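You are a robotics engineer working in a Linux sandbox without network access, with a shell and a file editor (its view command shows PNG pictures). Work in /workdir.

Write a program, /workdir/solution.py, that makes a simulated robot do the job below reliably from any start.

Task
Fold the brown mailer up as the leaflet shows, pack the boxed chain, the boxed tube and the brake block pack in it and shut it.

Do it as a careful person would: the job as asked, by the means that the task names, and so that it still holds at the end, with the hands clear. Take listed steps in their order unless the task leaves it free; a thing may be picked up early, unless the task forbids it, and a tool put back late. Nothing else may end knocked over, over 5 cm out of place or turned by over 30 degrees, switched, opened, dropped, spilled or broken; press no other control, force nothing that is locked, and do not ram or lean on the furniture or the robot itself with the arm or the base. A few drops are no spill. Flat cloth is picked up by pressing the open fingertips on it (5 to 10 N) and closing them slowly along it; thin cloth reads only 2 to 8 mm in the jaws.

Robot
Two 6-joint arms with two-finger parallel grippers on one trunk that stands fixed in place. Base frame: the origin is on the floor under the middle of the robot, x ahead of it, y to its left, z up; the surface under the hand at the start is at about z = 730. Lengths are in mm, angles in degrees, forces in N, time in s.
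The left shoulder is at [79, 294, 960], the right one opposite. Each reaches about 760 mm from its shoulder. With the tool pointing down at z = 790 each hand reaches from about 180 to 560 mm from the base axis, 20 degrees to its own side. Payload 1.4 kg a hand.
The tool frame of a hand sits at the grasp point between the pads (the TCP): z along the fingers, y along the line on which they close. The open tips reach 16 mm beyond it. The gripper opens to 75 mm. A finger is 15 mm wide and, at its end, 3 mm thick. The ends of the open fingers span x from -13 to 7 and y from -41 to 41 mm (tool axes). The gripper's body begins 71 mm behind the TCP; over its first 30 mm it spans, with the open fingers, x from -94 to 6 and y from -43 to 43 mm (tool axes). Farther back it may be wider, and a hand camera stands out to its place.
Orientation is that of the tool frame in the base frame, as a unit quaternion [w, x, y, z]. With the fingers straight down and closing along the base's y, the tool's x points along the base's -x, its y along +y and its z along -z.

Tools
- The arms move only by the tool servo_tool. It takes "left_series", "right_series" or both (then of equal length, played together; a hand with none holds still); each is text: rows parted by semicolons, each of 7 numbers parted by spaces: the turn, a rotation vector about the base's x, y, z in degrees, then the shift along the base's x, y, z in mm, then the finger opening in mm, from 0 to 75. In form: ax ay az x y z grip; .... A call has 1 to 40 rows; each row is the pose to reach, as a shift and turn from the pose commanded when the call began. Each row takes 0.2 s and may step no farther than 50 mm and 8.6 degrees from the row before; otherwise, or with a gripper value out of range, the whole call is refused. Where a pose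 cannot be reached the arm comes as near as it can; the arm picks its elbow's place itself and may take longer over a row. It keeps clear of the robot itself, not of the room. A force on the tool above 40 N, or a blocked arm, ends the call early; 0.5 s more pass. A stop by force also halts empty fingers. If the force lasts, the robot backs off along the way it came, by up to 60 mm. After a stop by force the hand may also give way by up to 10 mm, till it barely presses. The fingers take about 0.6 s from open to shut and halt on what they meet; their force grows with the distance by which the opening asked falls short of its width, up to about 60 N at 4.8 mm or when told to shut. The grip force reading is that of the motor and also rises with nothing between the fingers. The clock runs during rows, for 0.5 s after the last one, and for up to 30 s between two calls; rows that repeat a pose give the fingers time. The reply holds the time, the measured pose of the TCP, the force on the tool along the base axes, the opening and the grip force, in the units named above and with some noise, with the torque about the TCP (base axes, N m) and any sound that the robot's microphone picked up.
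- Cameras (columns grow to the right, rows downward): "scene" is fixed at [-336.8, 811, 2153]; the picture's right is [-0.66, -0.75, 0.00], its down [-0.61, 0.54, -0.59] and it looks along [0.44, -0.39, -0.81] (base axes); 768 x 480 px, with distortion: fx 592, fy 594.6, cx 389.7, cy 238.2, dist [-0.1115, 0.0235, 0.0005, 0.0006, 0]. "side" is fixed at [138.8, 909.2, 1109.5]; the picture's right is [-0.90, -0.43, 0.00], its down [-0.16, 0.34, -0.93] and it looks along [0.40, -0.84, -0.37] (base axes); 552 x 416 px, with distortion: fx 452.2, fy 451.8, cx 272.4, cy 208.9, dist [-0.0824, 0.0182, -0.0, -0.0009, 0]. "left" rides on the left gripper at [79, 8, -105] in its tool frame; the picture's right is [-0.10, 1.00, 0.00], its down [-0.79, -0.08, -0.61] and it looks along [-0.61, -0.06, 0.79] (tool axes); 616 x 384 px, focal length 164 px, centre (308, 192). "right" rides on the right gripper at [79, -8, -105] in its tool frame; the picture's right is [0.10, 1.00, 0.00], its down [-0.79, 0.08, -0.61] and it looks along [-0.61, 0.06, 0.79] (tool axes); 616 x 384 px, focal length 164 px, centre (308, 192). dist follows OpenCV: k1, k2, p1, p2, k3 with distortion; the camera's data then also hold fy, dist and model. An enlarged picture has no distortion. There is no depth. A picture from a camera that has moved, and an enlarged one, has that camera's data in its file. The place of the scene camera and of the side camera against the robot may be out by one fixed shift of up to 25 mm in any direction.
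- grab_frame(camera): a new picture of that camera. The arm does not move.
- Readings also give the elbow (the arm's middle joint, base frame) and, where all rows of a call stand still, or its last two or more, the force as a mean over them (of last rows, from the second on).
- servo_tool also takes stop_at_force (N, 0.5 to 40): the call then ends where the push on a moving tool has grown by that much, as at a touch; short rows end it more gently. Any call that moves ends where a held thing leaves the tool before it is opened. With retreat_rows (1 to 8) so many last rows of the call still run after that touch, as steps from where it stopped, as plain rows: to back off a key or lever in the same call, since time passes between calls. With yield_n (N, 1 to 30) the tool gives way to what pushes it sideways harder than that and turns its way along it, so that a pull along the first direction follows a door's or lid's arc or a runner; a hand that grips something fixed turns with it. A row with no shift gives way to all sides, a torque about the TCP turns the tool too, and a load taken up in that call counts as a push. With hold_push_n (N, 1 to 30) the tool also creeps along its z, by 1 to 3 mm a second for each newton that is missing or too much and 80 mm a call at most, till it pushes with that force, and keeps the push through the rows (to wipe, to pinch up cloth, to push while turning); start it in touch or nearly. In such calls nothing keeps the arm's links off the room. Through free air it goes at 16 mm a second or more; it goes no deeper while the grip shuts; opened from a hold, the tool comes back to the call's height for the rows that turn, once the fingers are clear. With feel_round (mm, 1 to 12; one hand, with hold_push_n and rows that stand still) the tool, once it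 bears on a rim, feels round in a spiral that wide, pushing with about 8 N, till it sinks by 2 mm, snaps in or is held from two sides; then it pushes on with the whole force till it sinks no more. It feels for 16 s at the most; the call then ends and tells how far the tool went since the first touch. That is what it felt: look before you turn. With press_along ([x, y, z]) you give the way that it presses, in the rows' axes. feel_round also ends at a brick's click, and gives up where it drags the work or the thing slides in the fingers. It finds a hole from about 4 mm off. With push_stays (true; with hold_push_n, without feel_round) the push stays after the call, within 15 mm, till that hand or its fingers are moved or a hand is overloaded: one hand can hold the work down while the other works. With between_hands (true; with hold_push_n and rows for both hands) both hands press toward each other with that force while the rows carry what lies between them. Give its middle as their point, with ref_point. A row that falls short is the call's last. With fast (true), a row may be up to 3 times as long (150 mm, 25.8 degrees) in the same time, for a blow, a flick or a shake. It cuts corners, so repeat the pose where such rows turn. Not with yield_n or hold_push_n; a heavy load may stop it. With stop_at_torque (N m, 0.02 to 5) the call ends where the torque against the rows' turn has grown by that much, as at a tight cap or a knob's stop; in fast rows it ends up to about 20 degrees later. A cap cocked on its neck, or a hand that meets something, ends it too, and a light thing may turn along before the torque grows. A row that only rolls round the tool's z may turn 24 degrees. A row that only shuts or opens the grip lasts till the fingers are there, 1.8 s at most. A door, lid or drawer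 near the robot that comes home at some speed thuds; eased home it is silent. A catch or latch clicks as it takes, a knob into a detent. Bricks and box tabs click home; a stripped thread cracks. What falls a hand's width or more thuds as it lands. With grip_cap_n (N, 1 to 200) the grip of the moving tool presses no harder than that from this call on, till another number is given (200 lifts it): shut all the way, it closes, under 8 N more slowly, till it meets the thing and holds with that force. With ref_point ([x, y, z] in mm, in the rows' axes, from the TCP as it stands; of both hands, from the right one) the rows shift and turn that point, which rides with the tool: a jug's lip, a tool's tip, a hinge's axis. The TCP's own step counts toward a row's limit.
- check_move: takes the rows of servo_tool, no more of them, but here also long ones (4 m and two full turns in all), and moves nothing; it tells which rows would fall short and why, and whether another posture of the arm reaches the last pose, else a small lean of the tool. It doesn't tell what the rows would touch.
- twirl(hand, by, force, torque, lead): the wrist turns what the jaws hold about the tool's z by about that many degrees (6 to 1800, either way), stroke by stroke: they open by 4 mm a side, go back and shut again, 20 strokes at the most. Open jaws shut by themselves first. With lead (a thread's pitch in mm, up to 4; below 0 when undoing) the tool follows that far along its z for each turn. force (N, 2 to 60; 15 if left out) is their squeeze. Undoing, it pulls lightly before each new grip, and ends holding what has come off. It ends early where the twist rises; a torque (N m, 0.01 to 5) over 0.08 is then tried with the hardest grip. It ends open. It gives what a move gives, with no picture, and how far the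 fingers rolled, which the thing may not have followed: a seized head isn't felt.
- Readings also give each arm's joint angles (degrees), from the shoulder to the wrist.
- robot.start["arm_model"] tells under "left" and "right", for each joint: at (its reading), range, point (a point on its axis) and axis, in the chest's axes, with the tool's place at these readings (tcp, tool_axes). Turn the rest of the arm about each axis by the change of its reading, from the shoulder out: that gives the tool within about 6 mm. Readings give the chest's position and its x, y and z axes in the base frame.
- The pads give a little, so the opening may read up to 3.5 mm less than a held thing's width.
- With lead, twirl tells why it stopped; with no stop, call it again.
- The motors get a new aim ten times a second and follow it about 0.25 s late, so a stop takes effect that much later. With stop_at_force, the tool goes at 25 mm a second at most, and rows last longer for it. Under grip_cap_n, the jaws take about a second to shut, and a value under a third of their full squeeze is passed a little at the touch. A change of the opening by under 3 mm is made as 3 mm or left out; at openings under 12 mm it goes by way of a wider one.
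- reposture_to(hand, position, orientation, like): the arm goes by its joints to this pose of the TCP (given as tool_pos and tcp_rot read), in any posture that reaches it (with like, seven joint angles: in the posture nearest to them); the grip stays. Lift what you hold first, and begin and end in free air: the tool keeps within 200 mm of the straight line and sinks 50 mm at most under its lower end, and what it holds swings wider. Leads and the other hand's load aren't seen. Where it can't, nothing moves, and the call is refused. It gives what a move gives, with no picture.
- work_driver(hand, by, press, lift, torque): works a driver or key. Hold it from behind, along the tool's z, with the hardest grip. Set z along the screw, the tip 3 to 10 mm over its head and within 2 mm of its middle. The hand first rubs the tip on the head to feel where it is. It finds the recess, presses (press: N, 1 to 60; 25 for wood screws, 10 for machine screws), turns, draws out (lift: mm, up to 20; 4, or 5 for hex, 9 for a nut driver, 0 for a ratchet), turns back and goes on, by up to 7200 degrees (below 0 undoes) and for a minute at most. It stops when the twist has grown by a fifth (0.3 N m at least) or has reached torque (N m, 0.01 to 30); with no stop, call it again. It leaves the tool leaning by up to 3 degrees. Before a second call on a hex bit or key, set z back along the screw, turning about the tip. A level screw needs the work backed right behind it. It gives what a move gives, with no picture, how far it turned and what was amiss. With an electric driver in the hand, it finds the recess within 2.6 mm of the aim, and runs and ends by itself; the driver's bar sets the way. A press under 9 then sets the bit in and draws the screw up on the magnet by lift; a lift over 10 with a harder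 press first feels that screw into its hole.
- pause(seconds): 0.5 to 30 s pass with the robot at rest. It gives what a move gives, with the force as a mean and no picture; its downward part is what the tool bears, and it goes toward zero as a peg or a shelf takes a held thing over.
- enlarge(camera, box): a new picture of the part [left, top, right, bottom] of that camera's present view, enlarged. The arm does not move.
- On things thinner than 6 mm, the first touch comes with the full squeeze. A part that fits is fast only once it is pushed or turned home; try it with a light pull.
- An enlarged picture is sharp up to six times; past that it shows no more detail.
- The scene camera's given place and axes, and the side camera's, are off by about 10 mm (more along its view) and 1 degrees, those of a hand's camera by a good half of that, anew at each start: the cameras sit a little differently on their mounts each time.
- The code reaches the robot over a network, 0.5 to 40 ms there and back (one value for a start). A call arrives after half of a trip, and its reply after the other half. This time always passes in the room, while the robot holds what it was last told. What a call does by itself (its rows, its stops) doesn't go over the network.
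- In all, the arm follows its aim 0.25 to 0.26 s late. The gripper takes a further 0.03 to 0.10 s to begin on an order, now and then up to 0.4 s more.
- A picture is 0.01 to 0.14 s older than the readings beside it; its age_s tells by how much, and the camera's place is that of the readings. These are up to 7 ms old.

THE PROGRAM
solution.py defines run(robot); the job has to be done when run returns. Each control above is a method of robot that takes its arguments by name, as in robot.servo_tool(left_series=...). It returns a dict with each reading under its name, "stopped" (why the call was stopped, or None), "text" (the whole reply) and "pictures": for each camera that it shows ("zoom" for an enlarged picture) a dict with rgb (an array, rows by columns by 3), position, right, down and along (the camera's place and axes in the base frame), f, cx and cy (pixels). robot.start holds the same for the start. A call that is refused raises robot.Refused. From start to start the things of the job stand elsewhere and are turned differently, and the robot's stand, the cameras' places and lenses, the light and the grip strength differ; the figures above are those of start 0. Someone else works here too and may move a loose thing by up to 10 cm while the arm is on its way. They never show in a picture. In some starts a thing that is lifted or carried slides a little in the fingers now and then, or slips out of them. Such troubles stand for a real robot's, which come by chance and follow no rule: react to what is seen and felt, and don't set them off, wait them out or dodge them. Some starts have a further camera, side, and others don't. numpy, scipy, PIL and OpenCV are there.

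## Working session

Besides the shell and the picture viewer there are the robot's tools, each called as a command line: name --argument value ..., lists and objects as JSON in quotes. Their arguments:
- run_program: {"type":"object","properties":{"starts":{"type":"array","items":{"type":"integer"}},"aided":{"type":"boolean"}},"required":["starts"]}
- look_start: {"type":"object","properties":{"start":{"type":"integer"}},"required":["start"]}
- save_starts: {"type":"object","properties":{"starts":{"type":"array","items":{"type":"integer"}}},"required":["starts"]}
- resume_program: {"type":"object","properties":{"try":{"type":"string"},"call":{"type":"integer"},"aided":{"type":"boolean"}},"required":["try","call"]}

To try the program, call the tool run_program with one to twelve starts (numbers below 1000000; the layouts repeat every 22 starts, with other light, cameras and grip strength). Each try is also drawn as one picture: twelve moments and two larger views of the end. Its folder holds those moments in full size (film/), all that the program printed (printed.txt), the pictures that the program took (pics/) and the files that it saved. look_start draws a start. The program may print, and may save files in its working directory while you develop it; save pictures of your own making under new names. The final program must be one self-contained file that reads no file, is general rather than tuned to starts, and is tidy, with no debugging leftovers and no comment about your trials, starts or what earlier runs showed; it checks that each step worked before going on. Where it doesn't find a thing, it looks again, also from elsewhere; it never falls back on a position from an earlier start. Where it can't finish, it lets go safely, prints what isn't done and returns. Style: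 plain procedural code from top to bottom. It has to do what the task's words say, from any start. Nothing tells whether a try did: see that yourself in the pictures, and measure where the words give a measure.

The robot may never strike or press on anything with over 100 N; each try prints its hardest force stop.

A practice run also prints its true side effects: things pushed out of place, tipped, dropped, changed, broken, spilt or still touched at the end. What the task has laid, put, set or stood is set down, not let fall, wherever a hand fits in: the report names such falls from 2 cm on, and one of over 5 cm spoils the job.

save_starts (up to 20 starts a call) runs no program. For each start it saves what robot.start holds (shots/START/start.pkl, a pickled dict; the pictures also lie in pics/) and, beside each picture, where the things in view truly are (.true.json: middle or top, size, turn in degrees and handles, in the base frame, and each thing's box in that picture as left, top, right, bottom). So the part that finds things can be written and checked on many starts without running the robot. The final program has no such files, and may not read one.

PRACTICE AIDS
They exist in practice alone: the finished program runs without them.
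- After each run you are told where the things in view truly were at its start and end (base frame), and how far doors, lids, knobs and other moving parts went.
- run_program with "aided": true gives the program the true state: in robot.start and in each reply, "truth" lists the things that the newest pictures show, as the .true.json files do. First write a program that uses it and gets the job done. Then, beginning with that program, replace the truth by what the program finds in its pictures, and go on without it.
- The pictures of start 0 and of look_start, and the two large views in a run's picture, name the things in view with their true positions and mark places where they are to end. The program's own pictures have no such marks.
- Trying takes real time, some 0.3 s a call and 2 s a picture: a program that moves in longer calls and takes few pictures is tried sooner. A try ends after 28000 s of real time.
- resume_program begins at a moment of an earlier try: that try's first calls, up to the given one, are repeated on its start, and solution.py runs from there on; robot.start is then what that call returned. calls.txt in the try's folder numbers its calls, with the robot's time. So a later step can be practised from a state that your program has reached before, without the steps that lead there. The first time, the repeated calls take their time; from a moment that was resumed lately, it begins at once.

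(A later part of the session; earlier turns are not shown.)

```bash
cd /workdir && wc -l src/*.py && cat src/a_base.py src/b_arm.py
```

```text
   73 src/a_base.py
  219 src/b_arm.py
  131 src/c_blank.py
  277 src/d_see.py
   91 src/e_look.py
  298 src/f_crease.py
   36 src/g_walls.py
   31 src/i_lid.py
  147 src/z_dev.py
 1303 total
import contextlib
import re

import numpy as np
import cv2
from scipy.ndimage import gaussian_filter1d
from scipy.optimize import least_squares
from scipy.spatial.transform import Rotation

LEFT, RIGHT = HANDS = ("left", "right")
TABLE = 730.0
TIP = np.array([0.0, 0.0, 16.0])
UP = np.array([0.0, 0.0, 1.0])
DOWN = np.diag([-1.0, 1.0, -1.0])
S = {}


def vec(*a):
    return np.array(a, float)


def unit(a):
    return np.asarray(a, float) / np.linalg.norm(a)


def turn(axis, degrees):
    return Rotation.from_rotvec(unit(axis) * np.radians(degrees)).as_matrix()


def rotvec(R):
    return np.degrees(Rotation.from_matrix(R).as_rotvec())


def from_rotvec(degrees):
    return Rotation.from_rotvec(np.radians(degrees)).as_matrix()


def frame(p, R=np.eye(3)):
    T = np.eye(4)
    T[:3, :3], T[:3, 3] = R, p
    return T


def inv(T):
    return frame(-T[:3, :3].T @ T[:3, 3], T[:3, :3].T)


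def apply(T, points):
    return np.asarray(points, float) @ T[:3, :3].T + T[:3, 3]


def axes(z, x):
    """Tool axes with the fingers along z and the camera's side toward x."""
    z = unit(z)
    y = unit(np.cross(z, x))
    return np.column_stack([np.cross(y, z), y, z])


def between(A, B, s):
    R = from_rotvec(s * rotvec(B[:3, :3] @ A[:3, :3].T)) @ A[:3, :3]
    return frame(A[:3, 3] + s * (B[:3, 3] - A[:3, 3]), R)


def sin(degrees):
    return np.sin(np.radians(degrees))


def cos(degrees):
    return np.cos(np.radians(degrees))


def other(hand):
    return HANDS[hand == "left"]
# ---------------------------------------------------------------- the arms
# Every pose is that of the point between the fingertips. S["x"] holds all that is estimated from pictures:
# each arm's errors (6 joints, 6 of the camera's mount, 3 of its foot), the mailer's place and its folds.
PART = {"left": slice(0, 15), "right": slice(15, 30), "box": slice(30, 33), "folds": slice(33, 49),
        "play": slice(49, 55)}
STIFFNESS = np.array([300.0, 300.0, 300.0, 12.0, 11.0, 10.0])
SQUARE = np.array([0.0, 0.0, 90.0, 90.0, 90.0, 0.0])
BULGES = np.array([(79, 0, -121, 1), (-43, 0, -160, 1), (-43, 0, -230, 1)]
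                  + [(x, y, -100, 1) for x in (-5, -80) for y in (-45, 45)], float)  # of the camera, wrist and gripper
WRIST_LAG = np.array([0.0, 0.0, 0.0, 0.13, 0.13, 0.13])


def arm_chain(model, chest):
    keep = [0, 1, 3, 4, 5, 6]
    chain = {key: np.array(model[key], float)[keep] for key in ("at", "range", "point", "axis")}
    chain["point"] = chain["point"] + chest
    R = Rotation.from_matrix(np.array(model["tool_axes"], float).T).as_matrix()
    chain["tip"] = frame(np.array(model["tcp"]) + chest, R) @ frame(TIP)
    chain["cross"] = [np.cross(np.eye(3), unit(a)) for a in chain["axis"]]
    tip, points, directions = forward(chain, SQUARE)
    chain["knots"] = [*points[:4], vec(*points[5, :2], points[4, 2])]
    chain["wrist"] = apply(inv(tip), chain["knots"][4])
    chain["sense"] = np.sign(directions.sum(1))
    return chain


def forward(chain, q):
    """The fingertips' pose at joint angles q, with each joint's point and axis."""
    R, p = np.eye(3), np.zeros(3)
    points, directions = [], []
    for K, point, axis, a in zip(chain["cross"], chain["point"], chain["axis"], np.radians(q - chain["at"])):
        points.append(R @ point + p)
        directions.append(R @ axis)
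        R = R @ (np.eye(3) + np.sin(a) * K + (1 - np.cos(a)) * K @ K)
        p = points[-1] - R @ point
    return frame(p, R) @ chain["tip"], np.array(points), np.array(directions)


def inverse(chain, T):
    """Joint angles for a pose, or an array of poses, and how far each lies out of the arm's stretch (mm)."""
    foot, shoulder, elbow, knuckle, wrist = chain["knots"]
    upper, lower = np.linalg.norm(elbow - shoulder), np.linalg.norm(knuckle - elbow)
    x, z = T[..., :3, 0], T[..., :3, 2]
    centre = T[..., :3, 3] + T[..., :3, :3] @ chain["wrist"] - foot
    swing = np.arctan2(centre[..., 1], centre[..., 0])

    def split(v):
        """A vector's part in the arm's plane, as a complex number, and its part across."""
        flat = (v[..., 0] + 1j * v[..., 1]) * np.exp(-1j * swing)
        return flat.real + 1j * v[..., 2], flat.imag

    (z_in, z_across), (x_in, x_across) = split(z), split(x)
    way = np.exp(1j * np.angle(z_in))
    span = split(centre)[0] - complex(*(shoulder - foot)[::2]) - (knuckle - wrist)[2] * way
    length = np.clip(np.abs(span), 30, upper + lower - 0.01)
    first = np.angle(span) + np.arccos((upper ** 2 + length ** 2 - lower ** 2) / (2 * upper * length))
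    second = np.angle((span - upper * np.exp(1j * first)) / complex(*(knuckle - elbow)[::2]))
    x_in = x_in / way
    roll = np.arctan2(x_in.real * z_across - x_across * np.abs(z_in), -x_in.imag)
    turns = [swing, np.pi / 2 - first, first - np.pi / 2 - second, second - np.angle(1j * way),
             np.arcsin(z_across.clip(-1, 1)), roll]
    return SQUARE + chain["sense"] * np.degrees(np.stack(turns, -1)), np.abs(np.abs(span) - length)


def real(hand, q, x=None):
    """Where the fingertips truly are when the motors read q."""
    error = (S["x"] if x is None else x)[PART[hand]]
    return frame(error[12:]) @ forward(S[hand]["chain"], q + error[:6])[0]


def motors(hand, T):
    """Motor angles for true poses, and the room left to the joints' ends and the stand (below 0: out of reach)."""
    chain, error = S[hand]["chain"], S["x"][PART[hand]]
    q, short = inverse(chain, frame(-error[12:]) @ np.asarray(T))
    q = q - error[:6]
    low, high = chain["range"].T.copy()
    low[2], high[2] = 32, 162
    x, _, z, _ = np.moveaxis(np.asarray(T) @ BULGES.T, -2, 0)
    off_stand = np.hypot(np.maximum(x - 110, 0), np.maximum(850 - z, 0)).min(-1) - 72
    return q, np.minimum(np.minimum(q - low, high - q).min(-1) - short, off_stand)


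def pushing(hand, T, force, at=(0, 0, 0)):
    """The pose to aim at so that the soft joints leave the hand at T, exerting this force at a point of it."""
    q, _ = motors(hand, T)
    tip, points, directions = forward(S[hand]["chain"], q + S["x"][PART[hand]][:6])
    torque = np.cross(directions, apply(tip, at) - points) @ force / 1000
    return real(hand, q + np.degrees(torque / STIFFNESS))


def note(reply):
    """Keep the newest readings."""
    for hand in HANDS:
        if hand + "_tool_pos" in reply:
            w, x, y, z = reply[hand + "_tcp_rot"]
            told = frame(reply[hand + "_tool_pos"], Rotation.from_quat([x, y, z, w]).as_matrix()) @ frame(TIP)
            arm = S[hand]
            arm["joints"] = inverse(arm["chain"], told)[0]
            arm["force"] = np.array(reply[hand + "_force"], float)
            arm["squeeze"] = reply[hand + "_grasp_force"]
            arm["width"] = reply[hand + "_width"]
    S["clicks"] += str(reply.get("heard")).count("click")
    return reply


def pose(hand):
    return real(hand, S[hand]["joints"])


def aim(hand):
    return real(hand, S[hand]["sent"])


def begin(robot):
    arm = [2.5] * 6 + [5.0] * 3 + [0.5] * 3 + [5.0, 5.0, 3.0]
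    S.clear()
    S.update(robot=robot, clicks=0, x=np.zeros(55), doubt=np.diag(np.r_[arm, arm, np.zeros(25)] ** 2))
    for hand in HANDS:
        S[hand] = {"chain": arm_chain(robot.start["arm_model"][hand], np.array(robot.start["chest position"]))}
    note(robot.start)
    for hand in HANDS:
        S[hand].update(sent=S[hand]["joints"], grip=S[hand]["width"], seen=False, holding=False)


def play(hand, rows, **options):
    """Send rows of (pose, opening) to an arm."""
    arm, first = S[hand], 0
    joints, room = motors(hand, [T for T, _ in rows])
    if room.min() < 0:
        raise RuntimeError(f"the {hand} hand does not reach {rows[room.argmin()][0][:3, 3].round()}")
    while first < len(rows):
        start = forward(arm["chain"], arm["sent"])[0] @ frame(-TIP)
        path, lines = [arm["sent"], *joints[first:first + 40]], [np.zeros(7)]
        for i, (_, grip) in enumerate(rows[first:first + 40]):
            lead = WRIST_LAG * (path[i + 2] - path[i]) / 0.4 if i + 2 < len(path) else 0
            tcp = forward(arm["chain"], path[i + 1] + lead)[0] @ frame(-TIP)
            lines.append([*rotvec(tcp[:3, :3] @ start[:3, :3].T), *(tcp[:3, 3] - start[:3, 3]), np.clip(grip, 0, 75)])
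        series = {hand + "_series": ";".join(" ".join(f"{n:.3f}" for n in line) for line in lines[1:])}
        if (np.linalg.norm(np.diff(lines, axis=0)[:, :6].reshape(-1, 2, 3), axis=2) > [8.4, 49]).any():
            series["fast"] = True
        reply = note(S["robot"].servo_tool(**series, **options))
        arm.update(sent=path[-1], grip=lines[-1][6])
        why = reply["stopped"] or next((reply[key] for key in reply if "out of reach" in key), None)
        let_go = re.search(r"row (\d+).*left the tool", str(why))
        if why:
            for each in HANDS:
                S[each]["sent"] = S[each]["joints"]
            if arm["holding"] or not let_go:
                raise RuntimeError(why)
        first += max(int(let_go[1]) - 1, 1) if let_go else 40


def move(hand, poses, speed=150, grip=None, rest=0, **options):
    """Go through the poses in straight lines, and stay for some rows."""
    grip = S[hand]["grip"] if grip is None else grip
    rows, A = [], aim(hand)
    for B in poses:
        way = np.linalg.norm(B[:3, 3] - A[:3, 3]) / (0.2 * speed)
        swing = np.linalg.norm(rotvec(B[:3, :3] @ A[:3, :3].T)) / np.clip(speed / 15, 2.0, 6.0)
        n = max(1, int(np.ceil(max(way, swing) - 1e-6)))
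        rows += [(between(A, B, (i + 1) / n), grip) for i in range(n)]
        A = B
    play(hand, rows + [(A, grip)] * rest, **options)


def wait(seconds):
    note(S["robot"].pause(seconds=seconds))


def place(hand, poses, **options):
    """Move, and make up for what the joints' friction leaves of the way."""
    move(hand, poses, rest=3, **options)
    move(hand, [poses[-1] @ inv(pose(hand)) @ aim(hand)], rest=1)


def lift_off(hand, T, height):
    """Joint angles from a pose up to a height above the table: straight up as far as that goes, then by the shoulder."""
    q, room = motors(hand, [frame(z * UP) @ T for z in np.linspace(0, max(TABLE + height - T[2, 3], 0), 8)])
    knots = list(q[:max(1, np.argmin(np.r_[room > 1, False]))])
    while real(hand, knots[-1])[2, 3] < TABLE + height - 1 and len(knots) < 40:
        knots.append(knots[-1] - [0, 2, 0, 0, 0, 0])
    return knots


def travel(hand, T, height=100, grip=None, rest=0):
    """Go to a pose by the joints, crossing at this height above the table or as much higher as the mailer needs."""
    grip = S[hand]["grip"] if grip is None else grip
    for height in np.arange(height, 300, 20):
        up, down = lift_off(hand, aim(hand), height), lift_off(hand, T, height)
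        if clearance([real(hand, q) for q in np.linspace(up[-1], down[-1], 24)], grip) > 12:
            break
    knots = np.array(up + down[::-1])
    way = np.r_[0, np.cumsum(np.abs(np.diff(knots, axis=0) / [5, 5, 7, 9, 10, 14]).max(1))]
    steps = np.linspace(0, way[-1], int(way[-1]) + 3)[1:]
    path = np.column_stack([np.interp(steps, way, column) for column in knots.T])
    play(hand, [(real(hand, q), grip) for q in path] + [(T, grip)] * rest)


def park(hand):
    s = 1 if hand == "left" else -1
    T = frame([290, s * 420, TABLE + 200], turn(UP, s * 25) @ DOWN)
    if np.linalg.norm((aim(hand) - T)[:3, 3]) > 40:
        travel(hand, T, 190)


def roomiest(hand, choices, poses):
    """The choice whose poses leave the joints the most room."""
    return max(choices, key=lambda choice: min(motors(hand, poses(choice))[1].min(), 25))


def back_off(hand):
    """Let go of what the hand holds and draw it back."""
    S[hand]["holding"] = False
    for poses, grip in (([pose(hand)], S[hand]["grip"]), ([], min(S[hand]["width"] + 18, 75))):
        with contextlib.suppress(RuntimeError):
            move(hand, poses, grip=grip, rest=1, grip_cap_n=200)
    for back in (50, 25):
        with contextlib.suppress(RuntimeError):
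            return move(hand, [aim(hand) @ frame([0, 0, -back])], speed=60)
```

```bash
cd /workdir && cat src/c_blank.py src/d_see.py
```

```text
# ---------------------------------------------------------------- the mailer's shape
# Flat coordinates: u along its length, v toward the lid, and the card's middle at height 0.
HALF_CARD = 1.5


def cut_pattern():
    """Each panel's parent, a point on its crease, the way it leads from there, and its outline."""
    def both(half):
        return half + [(-u, v) for u, v in half[::-1]]
    panels = {
        "base": (None, (0, 0), (0, 1), both([(98.3, -59), (98.3, 59)])),
        "front wall": ("base", (0, -59), (0, -1), both([(95, -59), (95, -120.5)])),
        "back wall": ("base", (0, 59), (0, 1), both([(95, 59), (95, 120)])),
        "lid": ("back wall", (0, 120), (0, 1), both([(87.4, 120), (87.4, 234.3)])),
        "tuck flap": ("lid", (0, 234.3), (0, 1), both([(82.3, 234.3), (82.3, 268), (75.5, 282), (62, 288.5)]))}
    ear = [(95, 62), (146.5, 62), (150, 65.5), (150, 102), (126, 116), (95, 118)]
    wing = [(87.4, 122.5), (97, 124), (108, 131), (120, 143.5), (139, 172), (139, 210), (87.4, 227)]
    for side, s in (("left", -1), ("right", 1)):
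        for name, parent, crease, outline in (
                ("front ear", "front wall", 95, [(u, -v) for u, v in ear]),
                ("back ear", "back wall", 95, ear),
                ("outer wall", "base", 98.3, [(98.3, -60), (159.3, -60.5), (159.3, 60.5), (98.3, 60)]),
                ("wall top", side + " outer wall", 159.3, [(159.3, -56), (166, -56), (166, 56), (159.3, 56)]),
                ("inner wall", side + " wall top", 166, [(166, -56), (225.3, -53.5), (225.3, 53.5), (166, 56)]),
                ("lid wing", "lid", 87.4, wing)):
            panels[f"{side} {name}"] = (parent, (s * crease, 0), (s, 0), [(s * u, v) for u, v in outline])
    return {name: (parent, vec(*point, 0), vec(*way, 0), np.array(outline, float))
            for name, (parent, point, way, outline) in panels.items()}


PANELS = cut_pattern()
FOLDS = list(PANELS)[1:]
EDGE, CREASE, SLOT = range(3)


def blank_lines():
    """Short pieces of every cut edge, crease and slot: panel, kind, both ends and the way out of the panel."""
    lines = []

    def add(panel, kind, a, b, out, heights=(HALF_CARD, -HALF_CARD)):
        count = max(1, round(np.linalg.norm(b - a) / 28))
        for i in range(count):
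            for z in heights:
                ends = [vec(*(a + (b - a) * (i + s) / count), z) for s in (0.08, 0.92)]
                lines.append((panel, kind, ends, vec(*out[:2], 0)))

    for i, (name, (parent, point, way, outline)) in enumerate(PANELS.items()):
        for a, b in zip(outline, np.roll(outline, -1, 0)):
            creases = [other for other, (above, p, w, _) in PANELS.items() if above and name in (other, above)
                       and abs((a - p[:2]) @ w[:2]) + abs((b - p[:2]) @ w[:2]) < 0.1]
            out = unit([b[1] - a[1], a[0] - b[0]])
            if name in creases:
                add(i, CREASE, a, b, way)
            elif not creases and np.linalg.norm(b - a) > 14:
                add(i, EDGE, a, b, out * np.sign(out @ (a - outline.mean(0))))
    for u in (-92, 92):
        for v in (-31, 31):
            add(0, SLOT, vec(u, v - 11), vec(u, v + 11), vec(1, 0), [HALF_CARD])
            for end in (-12.5, 12.5):
                add(0, EDGE, vec(u - 1.5, v + end), vec(u + 1.5, v + end), vec(0, -np.sign(end)), [HALF_CARD])
    return [np.array(column) for column in zip(*lines)]


LINE_PANEL, LINE_KIND, LINE_ENDS, LINE_OUT = blank_lines()


def box_frame(x=None):
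    """The middle of the mailer's base, on the table."""
    px, py, yaw = (S["x"] if x is None else x)[PART["box"]]
    return frame([px, py, TABLE], turn(UP, yaw))


def fold(name):
    return S["x"][PART["folds"]][FOLDS.index(name)]


def hinge(name, degrees):
    _, point, way, _ = PANELS[name]
    return frame(point, turn(np.cross(way, UP), degrees)) @ frame(-point)


def panel_frames(x=None):
    """For each panel, the transform that takes its flat coordinates to where it is."""
    x = S["x"] if x is None else x
    frames = {"base": box_frame(x) @ frame(HALF_CARD * UP)}
    for name, degrees in zip(FOLDS, x[PART["folds"]]):
        frames[name] = frames[PANELS[name][0]] @ hinge(name, degrees)
    return frames


def expect(what, value, spread):
    """Start the estimate of a fold, or of the mailer's place, afresh; with no value, from where it was."""
    where = np.arange(55)[PART[what]] if what in PART else [PART["folds"].start + FOLDS.index(what)]
    if value is not None:
        S["x"][where] = value
    S["doubt"][where, :] = 0
    S["doubt"][:, where] = 0
    S["doubt"][where, where] = np.square(spread)


def hidden(points, eye, frames):
    """Which of the points lie behind a panel, seen from the eye."""
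    behind = np.zeros(len(points), bool)
    for name, F in frames.items():
        outline, local, source = PANELS[name][3], apply(inv(F), points), apply(inv(F), eye)
        crosses = local[:, 2] * source[2] < 0
        share = local[:, 2:] / np.where(crosses, local[:, 2] - source[2], 1)[:, None]
        hit = (local + share * (source - local))[:, None, :2] - outline
        side = np.roll(outline, -1, 0) - outline
        area = side[:, 0] * hit[..., 1] - side[:, 1] * hit[..., 0]
        behind |= crosses & ((area > 0).all(1) | (area < 0).all(1))
    return behind


def hand_points(width):
    """Points on the fingers, the gripper's body and its camera."""
    points = [(x, y, -z) for x in (63, 95) for y in (-22, 22) for z in (105, 137)]
    for z, back, thick in ((0, -7, 3), (12, -17, 5), (25, -28, 8), (45, -47, 15), (68, -92, 25), (87, -94, 25)):
        half = max(width / 2 + thick, 43 * (z > 60))
        points += [(x, y, -z) for x in np.linspace(6, back, 2 - back // 25) for y in (-half, half)]
    return np.array(points + [(x, y, -117) for x in (6, -44, -94) for y in (-43, 43)])


def clearance(poses, width):
    """How near the hand comes to the mailer in these poses."""
    points, least = np.vstack([apply(T, hand_points(width)) for T in poses]), 99.0
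    for name, F in panel_frames().items():
        local, outline = apply(inv(F), points), PANELS[name][3]
        beyond = np.maximum(np.maximum(outline.min(0) - local[:, :2], local[:, :2] - outline.max(0)), 0)
        least = min(least, np.sqrt((beyond ** 2).sum(1) + local[:, 2] ** 2).min())
    return least
# ---------------------------------------------------------------- seeing with the hands' cameras
WIDE = [98, 0, 518, 262]
APEX = vec(6.0, 2.0, 0.0)


def told_camera(picture):
    R = np.column_stack([picture["right"], picture["down"], picture["along"]])
    return frame(picture["position"], Rotation.from_matrix(R).as_matrix())


def photo(hand, box=WIDE):
    picture = dict(S["robot"].enlarge(camera=hand, box=box)["pictures"]["zoom"])
    q = S[hand]["joints"]
    picture.update(hand=hand, joints=q, width=S[hand]["width"],
                   mount=inv(forward(S[hand]["chain"], q)[0]) @ told_camera(picture))
    return picture


def mount(picture, x):
    error = x[PART[picture["hand"]]]
    return frame(error[6:9]) @ picture["mount"] @ frame(0, from_rotvec(error[9:12]))


def camera(picture, x=None):
    x = S["x"] if x is None else x
    slack = x[PART["play"]]
    return real(picture["hand"], picture["joints"], x) @ frame(slack[:3], from_rotvec(slack[3:])) @ mount(picture, x)


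def project(picture, C, points):
    local = apply(inv(C), points)
    ray = local[..., :2] / np.maximum(local[..., 2:], 1.0)
    k = picture.get("dist", [0, 0])
    r2 = np.minimum((ray ** 2).sum(-1, keepdims=True), 1.5)
    focal = vec(picture["f"], picture.get("fy", picture["f"]))
    return ray * (1 + k[0] * r2 + k[1] * r2 ** 2) * focal + [picture["cx"] - 0.5, picture["cy"] - 0.5]


def sample(image, pixels):
    grid = pixels.astype(np.float32).reshape(-1, pixels.shape[-2], 2)
    values = cv2.remap(image, grid[..., 0], grid[..., 1], cv2.INTER_LINEAR, borderValue=[np.nan] * 4)
    return values.reshape(pixels.shape[:-1] + image.shape[2:])


def root(doubt):
    """Columns that span the doubt, each one standard deviation long."""
    size, ways = np.linalg.eigh(doubt)
    return ways[:, size > 1e-6] * np.sqrt(size[size > 1e-6])


def see_fingertips(hand):
    """Learn how the camera sits on its mount from where the open fingers' ends show."""
    picture = photo(hand, [231, 125, 385, 221])
    red, _, blue = cv2.split(cv2.GaussianBlur(picture["rgb"].astype(np.float32), (0, 0), 0.8))
    grey = cv2.blur(red - blue, (3, 3)) < 0.62 * np.median((red - blue)[:200])
    dark = (grey & (red < (np.percentile(red[-60:], 10) + np.median(red[:200])) / 2)).astype(np.uint8)
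    labels = cv2.connectedComponents(cv2.morphologyEx(dark, cv2.MORPH_OPEN, np.ones((7, 7))))[1]
    tips = np.array([(APEX + [0, picture["width"] / 2, 0]) * [1, s, 1] for s in (-1, 1)])
    expected = project(picture, mount(picture, S["x"]), tips)
    across = unit(expected[1] - expected[0])
    seen = []
    for corner in (labels[-50:, :110], labels[-50:, -110:]):
        if not corner.any():
            return False
        pixels = np.argwhere(labels == np.bincount(corner[corner > 0]).argmax())[:, ::-1]
        height = pixels @ [across[1], -across[0]]
        end = pixels[height > height.max() - 5].mean(0)
        seen.append(end + 2.5 * vec(across[1], -across[0]))
    L = root(S["doubt"])
    fit = least_squares(lambda z: np.r_[(project(picture, mount(picture, S["x"] + L @ z), tips) - seen).ravel(), z],
                        np.zeros(L.shape[1]))
    if fit.cost > 12:
        return False
    S.update(x=S["x"] + L @ fit.x, doubt=L @ np.linalg.inv(fit.jac.T @ fit.jac) @ L.T)
    return True


def brown_parts(picture):
    """Where a picture shows card or wood."""
    r, g, b = np.moveaxis(cv2.blur(np.log(picture["rgb"].astype(np.float32) + 4), (3, 3)), 2, 0)
    brown = (r - b > 0.2) & (r - b < 1.15) & (r - g > 0.02) & (r - g < 0.55)
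    if brown.any():
        brown &= (g > np.median(g[brown]) - 0.95) & (g - b > 0.55 * np.percentile((g - b)[brown], 75))
    return brown | (r > 5.53) & (g - b > 0.08) & (g - b < 0.5)


def finger_shadow(picture, x):
    """Where the hand's own fingers stand in its picture."""
    covered = np.zeros(picture["rgb"].shape[:2], np.uint8)
    for s in (-1, 1):
        corners = [(px, s * (picture["width"] / 2 + py), pz) for pz, back, thick in ((2, -8, 5), (-45, -47, 17))
                   for px in (7, back) for py in (-1.5, thick)]
        pixels = project(picture, mount(picture, x), np.array(corners))
        cv2.fillConvexPoly(covered, cv2.convexHull(pixels.round().astype(np.int32)), 1)
    return covered > 0


def card_image(picture):
    """Brightness and redness, as logarithms; blank where a wide patch is neither card nor wood."""
    logs = np.log(picture["rgb"].astype(np.float32) + 4)
    foreign = cv2.morphologyEx((~brown_parts(picture)).astype(np.uint8), cv2.MORPH_OPEN, np.ones((9, 9)))
    image = np.dstack([logs[..., 1], 3 * cv2.blur(logs[..., 0] - logs[..., 1], (3, 3))])
    image[(cv2.dilate(foreign, np.ones((7, 7))) > 0) | finger_shadow(picture, S["x"])] = np.nan
    return image


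def line_points(x, flat):
    F = np.array(list(panel_frames(x).values()))[LINE_PANEL]
    return np.einsum("nij,n...j->n...i", F[:, :3, :3], flat) + F[:, None, :3, 3]


def line_middles(picture, x):
    return project(picture, camera(picture, x), line_points(x, LINE_ENDS).mean(1))


def card_sides(x, eye):
    """For the lines on the mailer's outline, as the eye sees it, the side on which the card lies; 0 for the rest."""
    ends, frames = line_points(x, LINE_ENDS) - eye, panel_frames(x)
    aside = np.cross(ends[:, 1], ends[:, 0])
    aside *= 6 / np.linalg.norm(aside, axis=1, keepdims=True)
    return sum(s * hidden(eye + 9 * (ends.mean(1) + s * aside), eye, frames) for s in (1, -1))


def line_peaks(picture, image, x, reach, wanted):
    """For each line in view, the likeliest places across it (pixels from where x has it) and how clear they are."""
    C, middle = camera(picture, x), LINE_ENDS.mean(1, keepdims=True)
    points = line_points(x, np.concatenate([LINE_ENDS, middle, middle + LINE_OUT[:, None]], 1))
    pixels = project(picture, C, points)
    along = pixels[:, 1] - pixels[:, 0]
    length = np.linalg.norm(along, axis=1)
    normal = along[:, ::-1] * [1, -1] / np.maximum(length, 1e-6)[:, None]
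    depth = apply(inv(C), points[:, 2])[:, 2]
    bent = np.abs(np.r_[0, x[PART["folds"]]])[LINE_PANEL] > 25
    band = (LINE_KIND == SLOT) | (LINE_KIND == CREASE) & ~bent
    scale = np.where(band, np.abs(((pixels[:, 3] - pixels[:, 2]) * normal).sum(1)), picture["f"] / np.maximum(depth, 1))
    covered = hidden(points[:, :2].reshape(-1, 3), C[:3, 3], panel_frames(x)).reshape(-1, 2).any(1)
    double = band & (np.abs(middle[:, 0, 0]) > 150)
    use = np.flatnonzero(wanted & ~covered & ~double & (depth > 40) & (scale > 0.3) & (length > 2)
                         & ~np.isnan(sample(image, pixels[:, :3])).any((1, 2)))
    if not len(use):
        return None
    band, scale = band[use], scale[use]
    step = np.where(band, 0.6 * scale, 0.6)
    offsets = step[:, None] * np.arange(-reach - 10, reach + 11)
    grid = (pixels[use, 0, None, None] + np.linspace(0, 1, 16)[:, None, None] * along[use, None, None]
            + offsets[:, None, :, None] * normal[use, None, None])
    profile = sample(image, grid).mean(1)
    ridge = gaussian_filter1d(profile[..., 0] - np.nanmean(profile[..., 0], 1, keepdims=True), 3.5, 1, order=2, truncate=3.5)
    edge = np.linalg.norm(gaussian_filter1d(profile, 1.3, 1, order=1, truncate=3), axis=-1)
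    side = card_sides(x, C[:3, 3])[use, None]
    redder = side * gaussian_filter1d(profile[..., 1], 6, 1, order=1, truncate=2)
    edge *= np.where(side == 0, 1, np.nan_to_num(redder / 0.002, nan=1).clip(0.01, 1))
    response = np.nan_to_num(np.where(band[:, None], ridge / 0.0012, edge / 0.012))
    response[LINE_KIND[use] == SLOT] /= 4
    before, here, after = response[:, :-2], response[:, 1:-1], response[:, 2:]
    peaks = np.where((here > before) & (here >= after) & (here > 0) & (before * after != 0), here, 0)
    places = offsets[:, 1:-1] + step[:, None] * 0.5 * (before - after) / np.minimum(before - 2 * here + after, -1e-6)
    best = np.argsort(-peaks, 1)[:, :6]
    clear = np.take_along_axis(peaks, best, 1) ** 3
    noise = np.hypot(0.4, scale * np.where((LINE_KIND[use] == CREASE) & ~band, 1.3, 0.45))
    return use, normal[use], np.take_along_axis(places, best, 1).clip(-999, 999), clear / (1 + clear), noise


def best_match(A, z0, places, clear, noise, tries, blur):
    """The parameters that put the most lines on peaks; lines move by A per unit of the parameters."""
    z = z0 + np.random.default_rng(0).normal(size=(tries, len(z0))) * np.linspace(0, 1.3, tries)[:, None]
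    sway = np.linalg.norm(A, axis=1)
    for share in [*np.geomspace(blur, 0.02, 12), 0, 0, 0]:
        spread = np.hypot(noise, share * sway)
        miss = places - ((z - z0) @ A.T)[..., None]
        like = clear * np.exp(-0.5 * (miss / spread[:, None]) ** 2)
        total = like.sum(-1) + 1e-12
        weight = total / (total + 0.1) / spread ** 2
        goal = (like * places).sum(-1) / total + A @ z0
        normal = A.T * weight[:, None] @ A + np.eye(len(z0))
        z = np.linalg.solve(normal, ((weight * goal) @ A)[..., None])[..., 0]
    best = np.argmax(np.log(total + 0.1).sum(1) - 0.5 * (z ** 2).sum(1))
    return z[best], normal[best], total[best] / (total[best] + 0.1)


def line_sway(picture, x, L):
    """How far each line's middle moves in the picture for each column of L."""
    now = line_middles(picture, x)
    return np.stack([(line_middles(picture, x + 0.01 * column) - now) / 0.01 for column in L.T], -1)


def fit_lines(picture, image, x, doubt, wanted):
    """The estimates and their doubt, brought into line with a picture, and how well each line in view matched."""
    L = root(doubt)
    z = np.zeros(L.shape[1])
    for reach, tries, blur in ((55, 120, 0.4), (20, 1, 0.1), (8, 1, 0.03)):
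        found = line_peaks(picture, image, x + L @ z, reach, wanted)
        if found is None:
            return x, doubt, np.zeros(1)
        use, normal, places, clear, noise = found
        A = np.einsum("nik,ni->nk", line_sway(picture, x + L @ z, L)[use], normal)
        z, sure, matched = best_match(A, z, places, clear, noise, tries, blur)
    return x + L @ z, L @ np.linalg.inv(sure) @ L.T, matched


def outline_scores(picture, image, x, wanted, shifts, yaw, gap):
    """For each shift of the mailer, how plainly each piece of its outline parts the redder card from the wood."""
    C = camera(picture, x)
    sides = card_sides(x, C[:3, 3]) * (LINE_ENDS[:, 0, 2] > 0) * wanted
    ends = apply(box_frame(x) @ frame(0, turn(UP, yaw)) @ inv(box_frame(x)), line_points(x, LINE_ENDS)[sides != 0])
    pixels = project(picture, C, ends + np.reshape(shifts, (-1, 1, 1, 3)))
    scale = gap * sides[sides != 0] / np.linalg.norm(ends[:, 1] - ends[:, 0], axis=1)
    inward = (pixels[:, :, 1] - pixels[:, :, 0])[..., ::-1] * [1, -1] * scale[:, None]
    red = cv2.blur(np.nan_to_num(image[..., 1], nan=1e4), (5, 5))
    red[red > 9] = np.nan
    return np.tanh((sample(red, pixels.mean(2) + inward) - sample(red, pixels.mean(2) - inward)) / 0.05)


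def search_mailer(picture, image, wanted, reach, swing):
    """Estimates and doubt that put the mailer's outline where the picture best shows it, within these bounds."""
    steps = np.arange(-reach, reach + 1, 12.0)
    shifts = np.array([(a, b, 0) for a in steps for b in steps if np.hypot(a, b) < reach + 8])
    yaws = np.arange(-swing, swing + 1, 5.0)
    scores = np.array([np.nansum(outline_scores(picture, image, S["x"], wanted, shifts, yaw, 13) - 0.3, 1) for yaw in yaws])
    i, j = np.unravel_index(scores.argmax(), scores.shape)
    found, doubt = S["x"].copy(), S["doubt"].copy()
    found[PART["box"]] += [*shifts[j, :2], yaws[i]]
    ahead = apply(inv(camera(picture)), line_points(found, LINE_ENDS).mean(1))
    use = ahead[:, 2] > 0.5 * np.linalg.norm(ahead, axis=1)
    x = S["x"]
    if S[picture["hand"]]["seen"] or not S[other(picture["hand"])]["seen"]:
        x = found
        doubt[PART["box"], PART["box"]] += np.diag([60.0, 60.0, 15.0]) ** 2
    L = root(doubt)
    goal = line_middles(picture, found)
    fit = least_squares(lambda z: np.r_[(line_middles(picture, x + L @ z) - goal)[use].ravel() / 70, z],
                        np.zeros(L.shape[1]), max_nfev=4)
    return x + L @ fit.x, L @ np.linalg.inv(fit.jac.T @ fit.jac) @ L.T


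def merit(picture, image, x, wanted, matched):
    """Above 0 where enough lines match, and the outline runs between card and wood."""
    outline = outline_scores(picture, image, x, wanted, np.zeros(3), 0, 7)
    return min(matched.sum() / (len(matched) + 6) - 0.45, (np.nansum(outline) + 2) / (np.isfinite(outline).sum() + 3) - 0.5)


def fit_mailer(picture, wanted=True, reach=108, swing=30):
    """Bring the estimates into line with a picture, searching wider if need be; tells whether they fit."""
    expect("play", 0, [0.8, 0.8, 0.6, 0.25, 0.25, 0.2])
    image, fits = card_image(picture), []
    for wide in (False, True):
        start = search_mailer(picture, image, wanted, reach, swing) if wide else (S["x"], S["doubt"])
        x, doubt, matched = fit_lines(picture, image, *start, wanted)
        fits.append((merit(picture, image, x, wanted, matched) - 0.05 * wide, x, doubt))
        if fits[0][0] > 0.17 and S[picture["hand"]]["seen"]:
            break
    best, x, doubt = max(fits, key=lambda fit: fit[0])
    if best > 0:
        S.update(x=x, doubt=doubt)
        S[picture["hand"]]["seen"] = True
    return best > 0


def lines_of(names):
    """Which lines lie on these panels or on those that hang on them."""
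    family = set(names)
    for name, (parent, *_) in PANELS.items():
        if parent in family:
            family.add(name)
    return np.array([name in family for name in PANELS])[LINE_PANEL]


def scan_fold(picture, name, low, high):
    """Try a fold at every angle between these, and expect it at the one that the picture bears out best."""
    image, x, wanted = card_image(picture), S["x"].copy(), lines_of([name])
    angles, scores = np.arange(low, high + 1, 2.0), []
    for angle in angles:
        x[PART["folds"].start + FOLDS.index(name)] = angle
        found = line_peaks(picture, image, x, 8, wanted)
        places, clear, noise = found[2:] if found else (np.zeros((0, 1)), 0, np.zeros(0))
        scores.append(((clear * np.exp(-0.5 * (places / (noise[:, None] + 1)) ** 2)).max(1) - 0.3).sum())
    expect(name, angles[np.argmax(scores - 0.01 * np.abs(angles - fold(name)))], 3)
```

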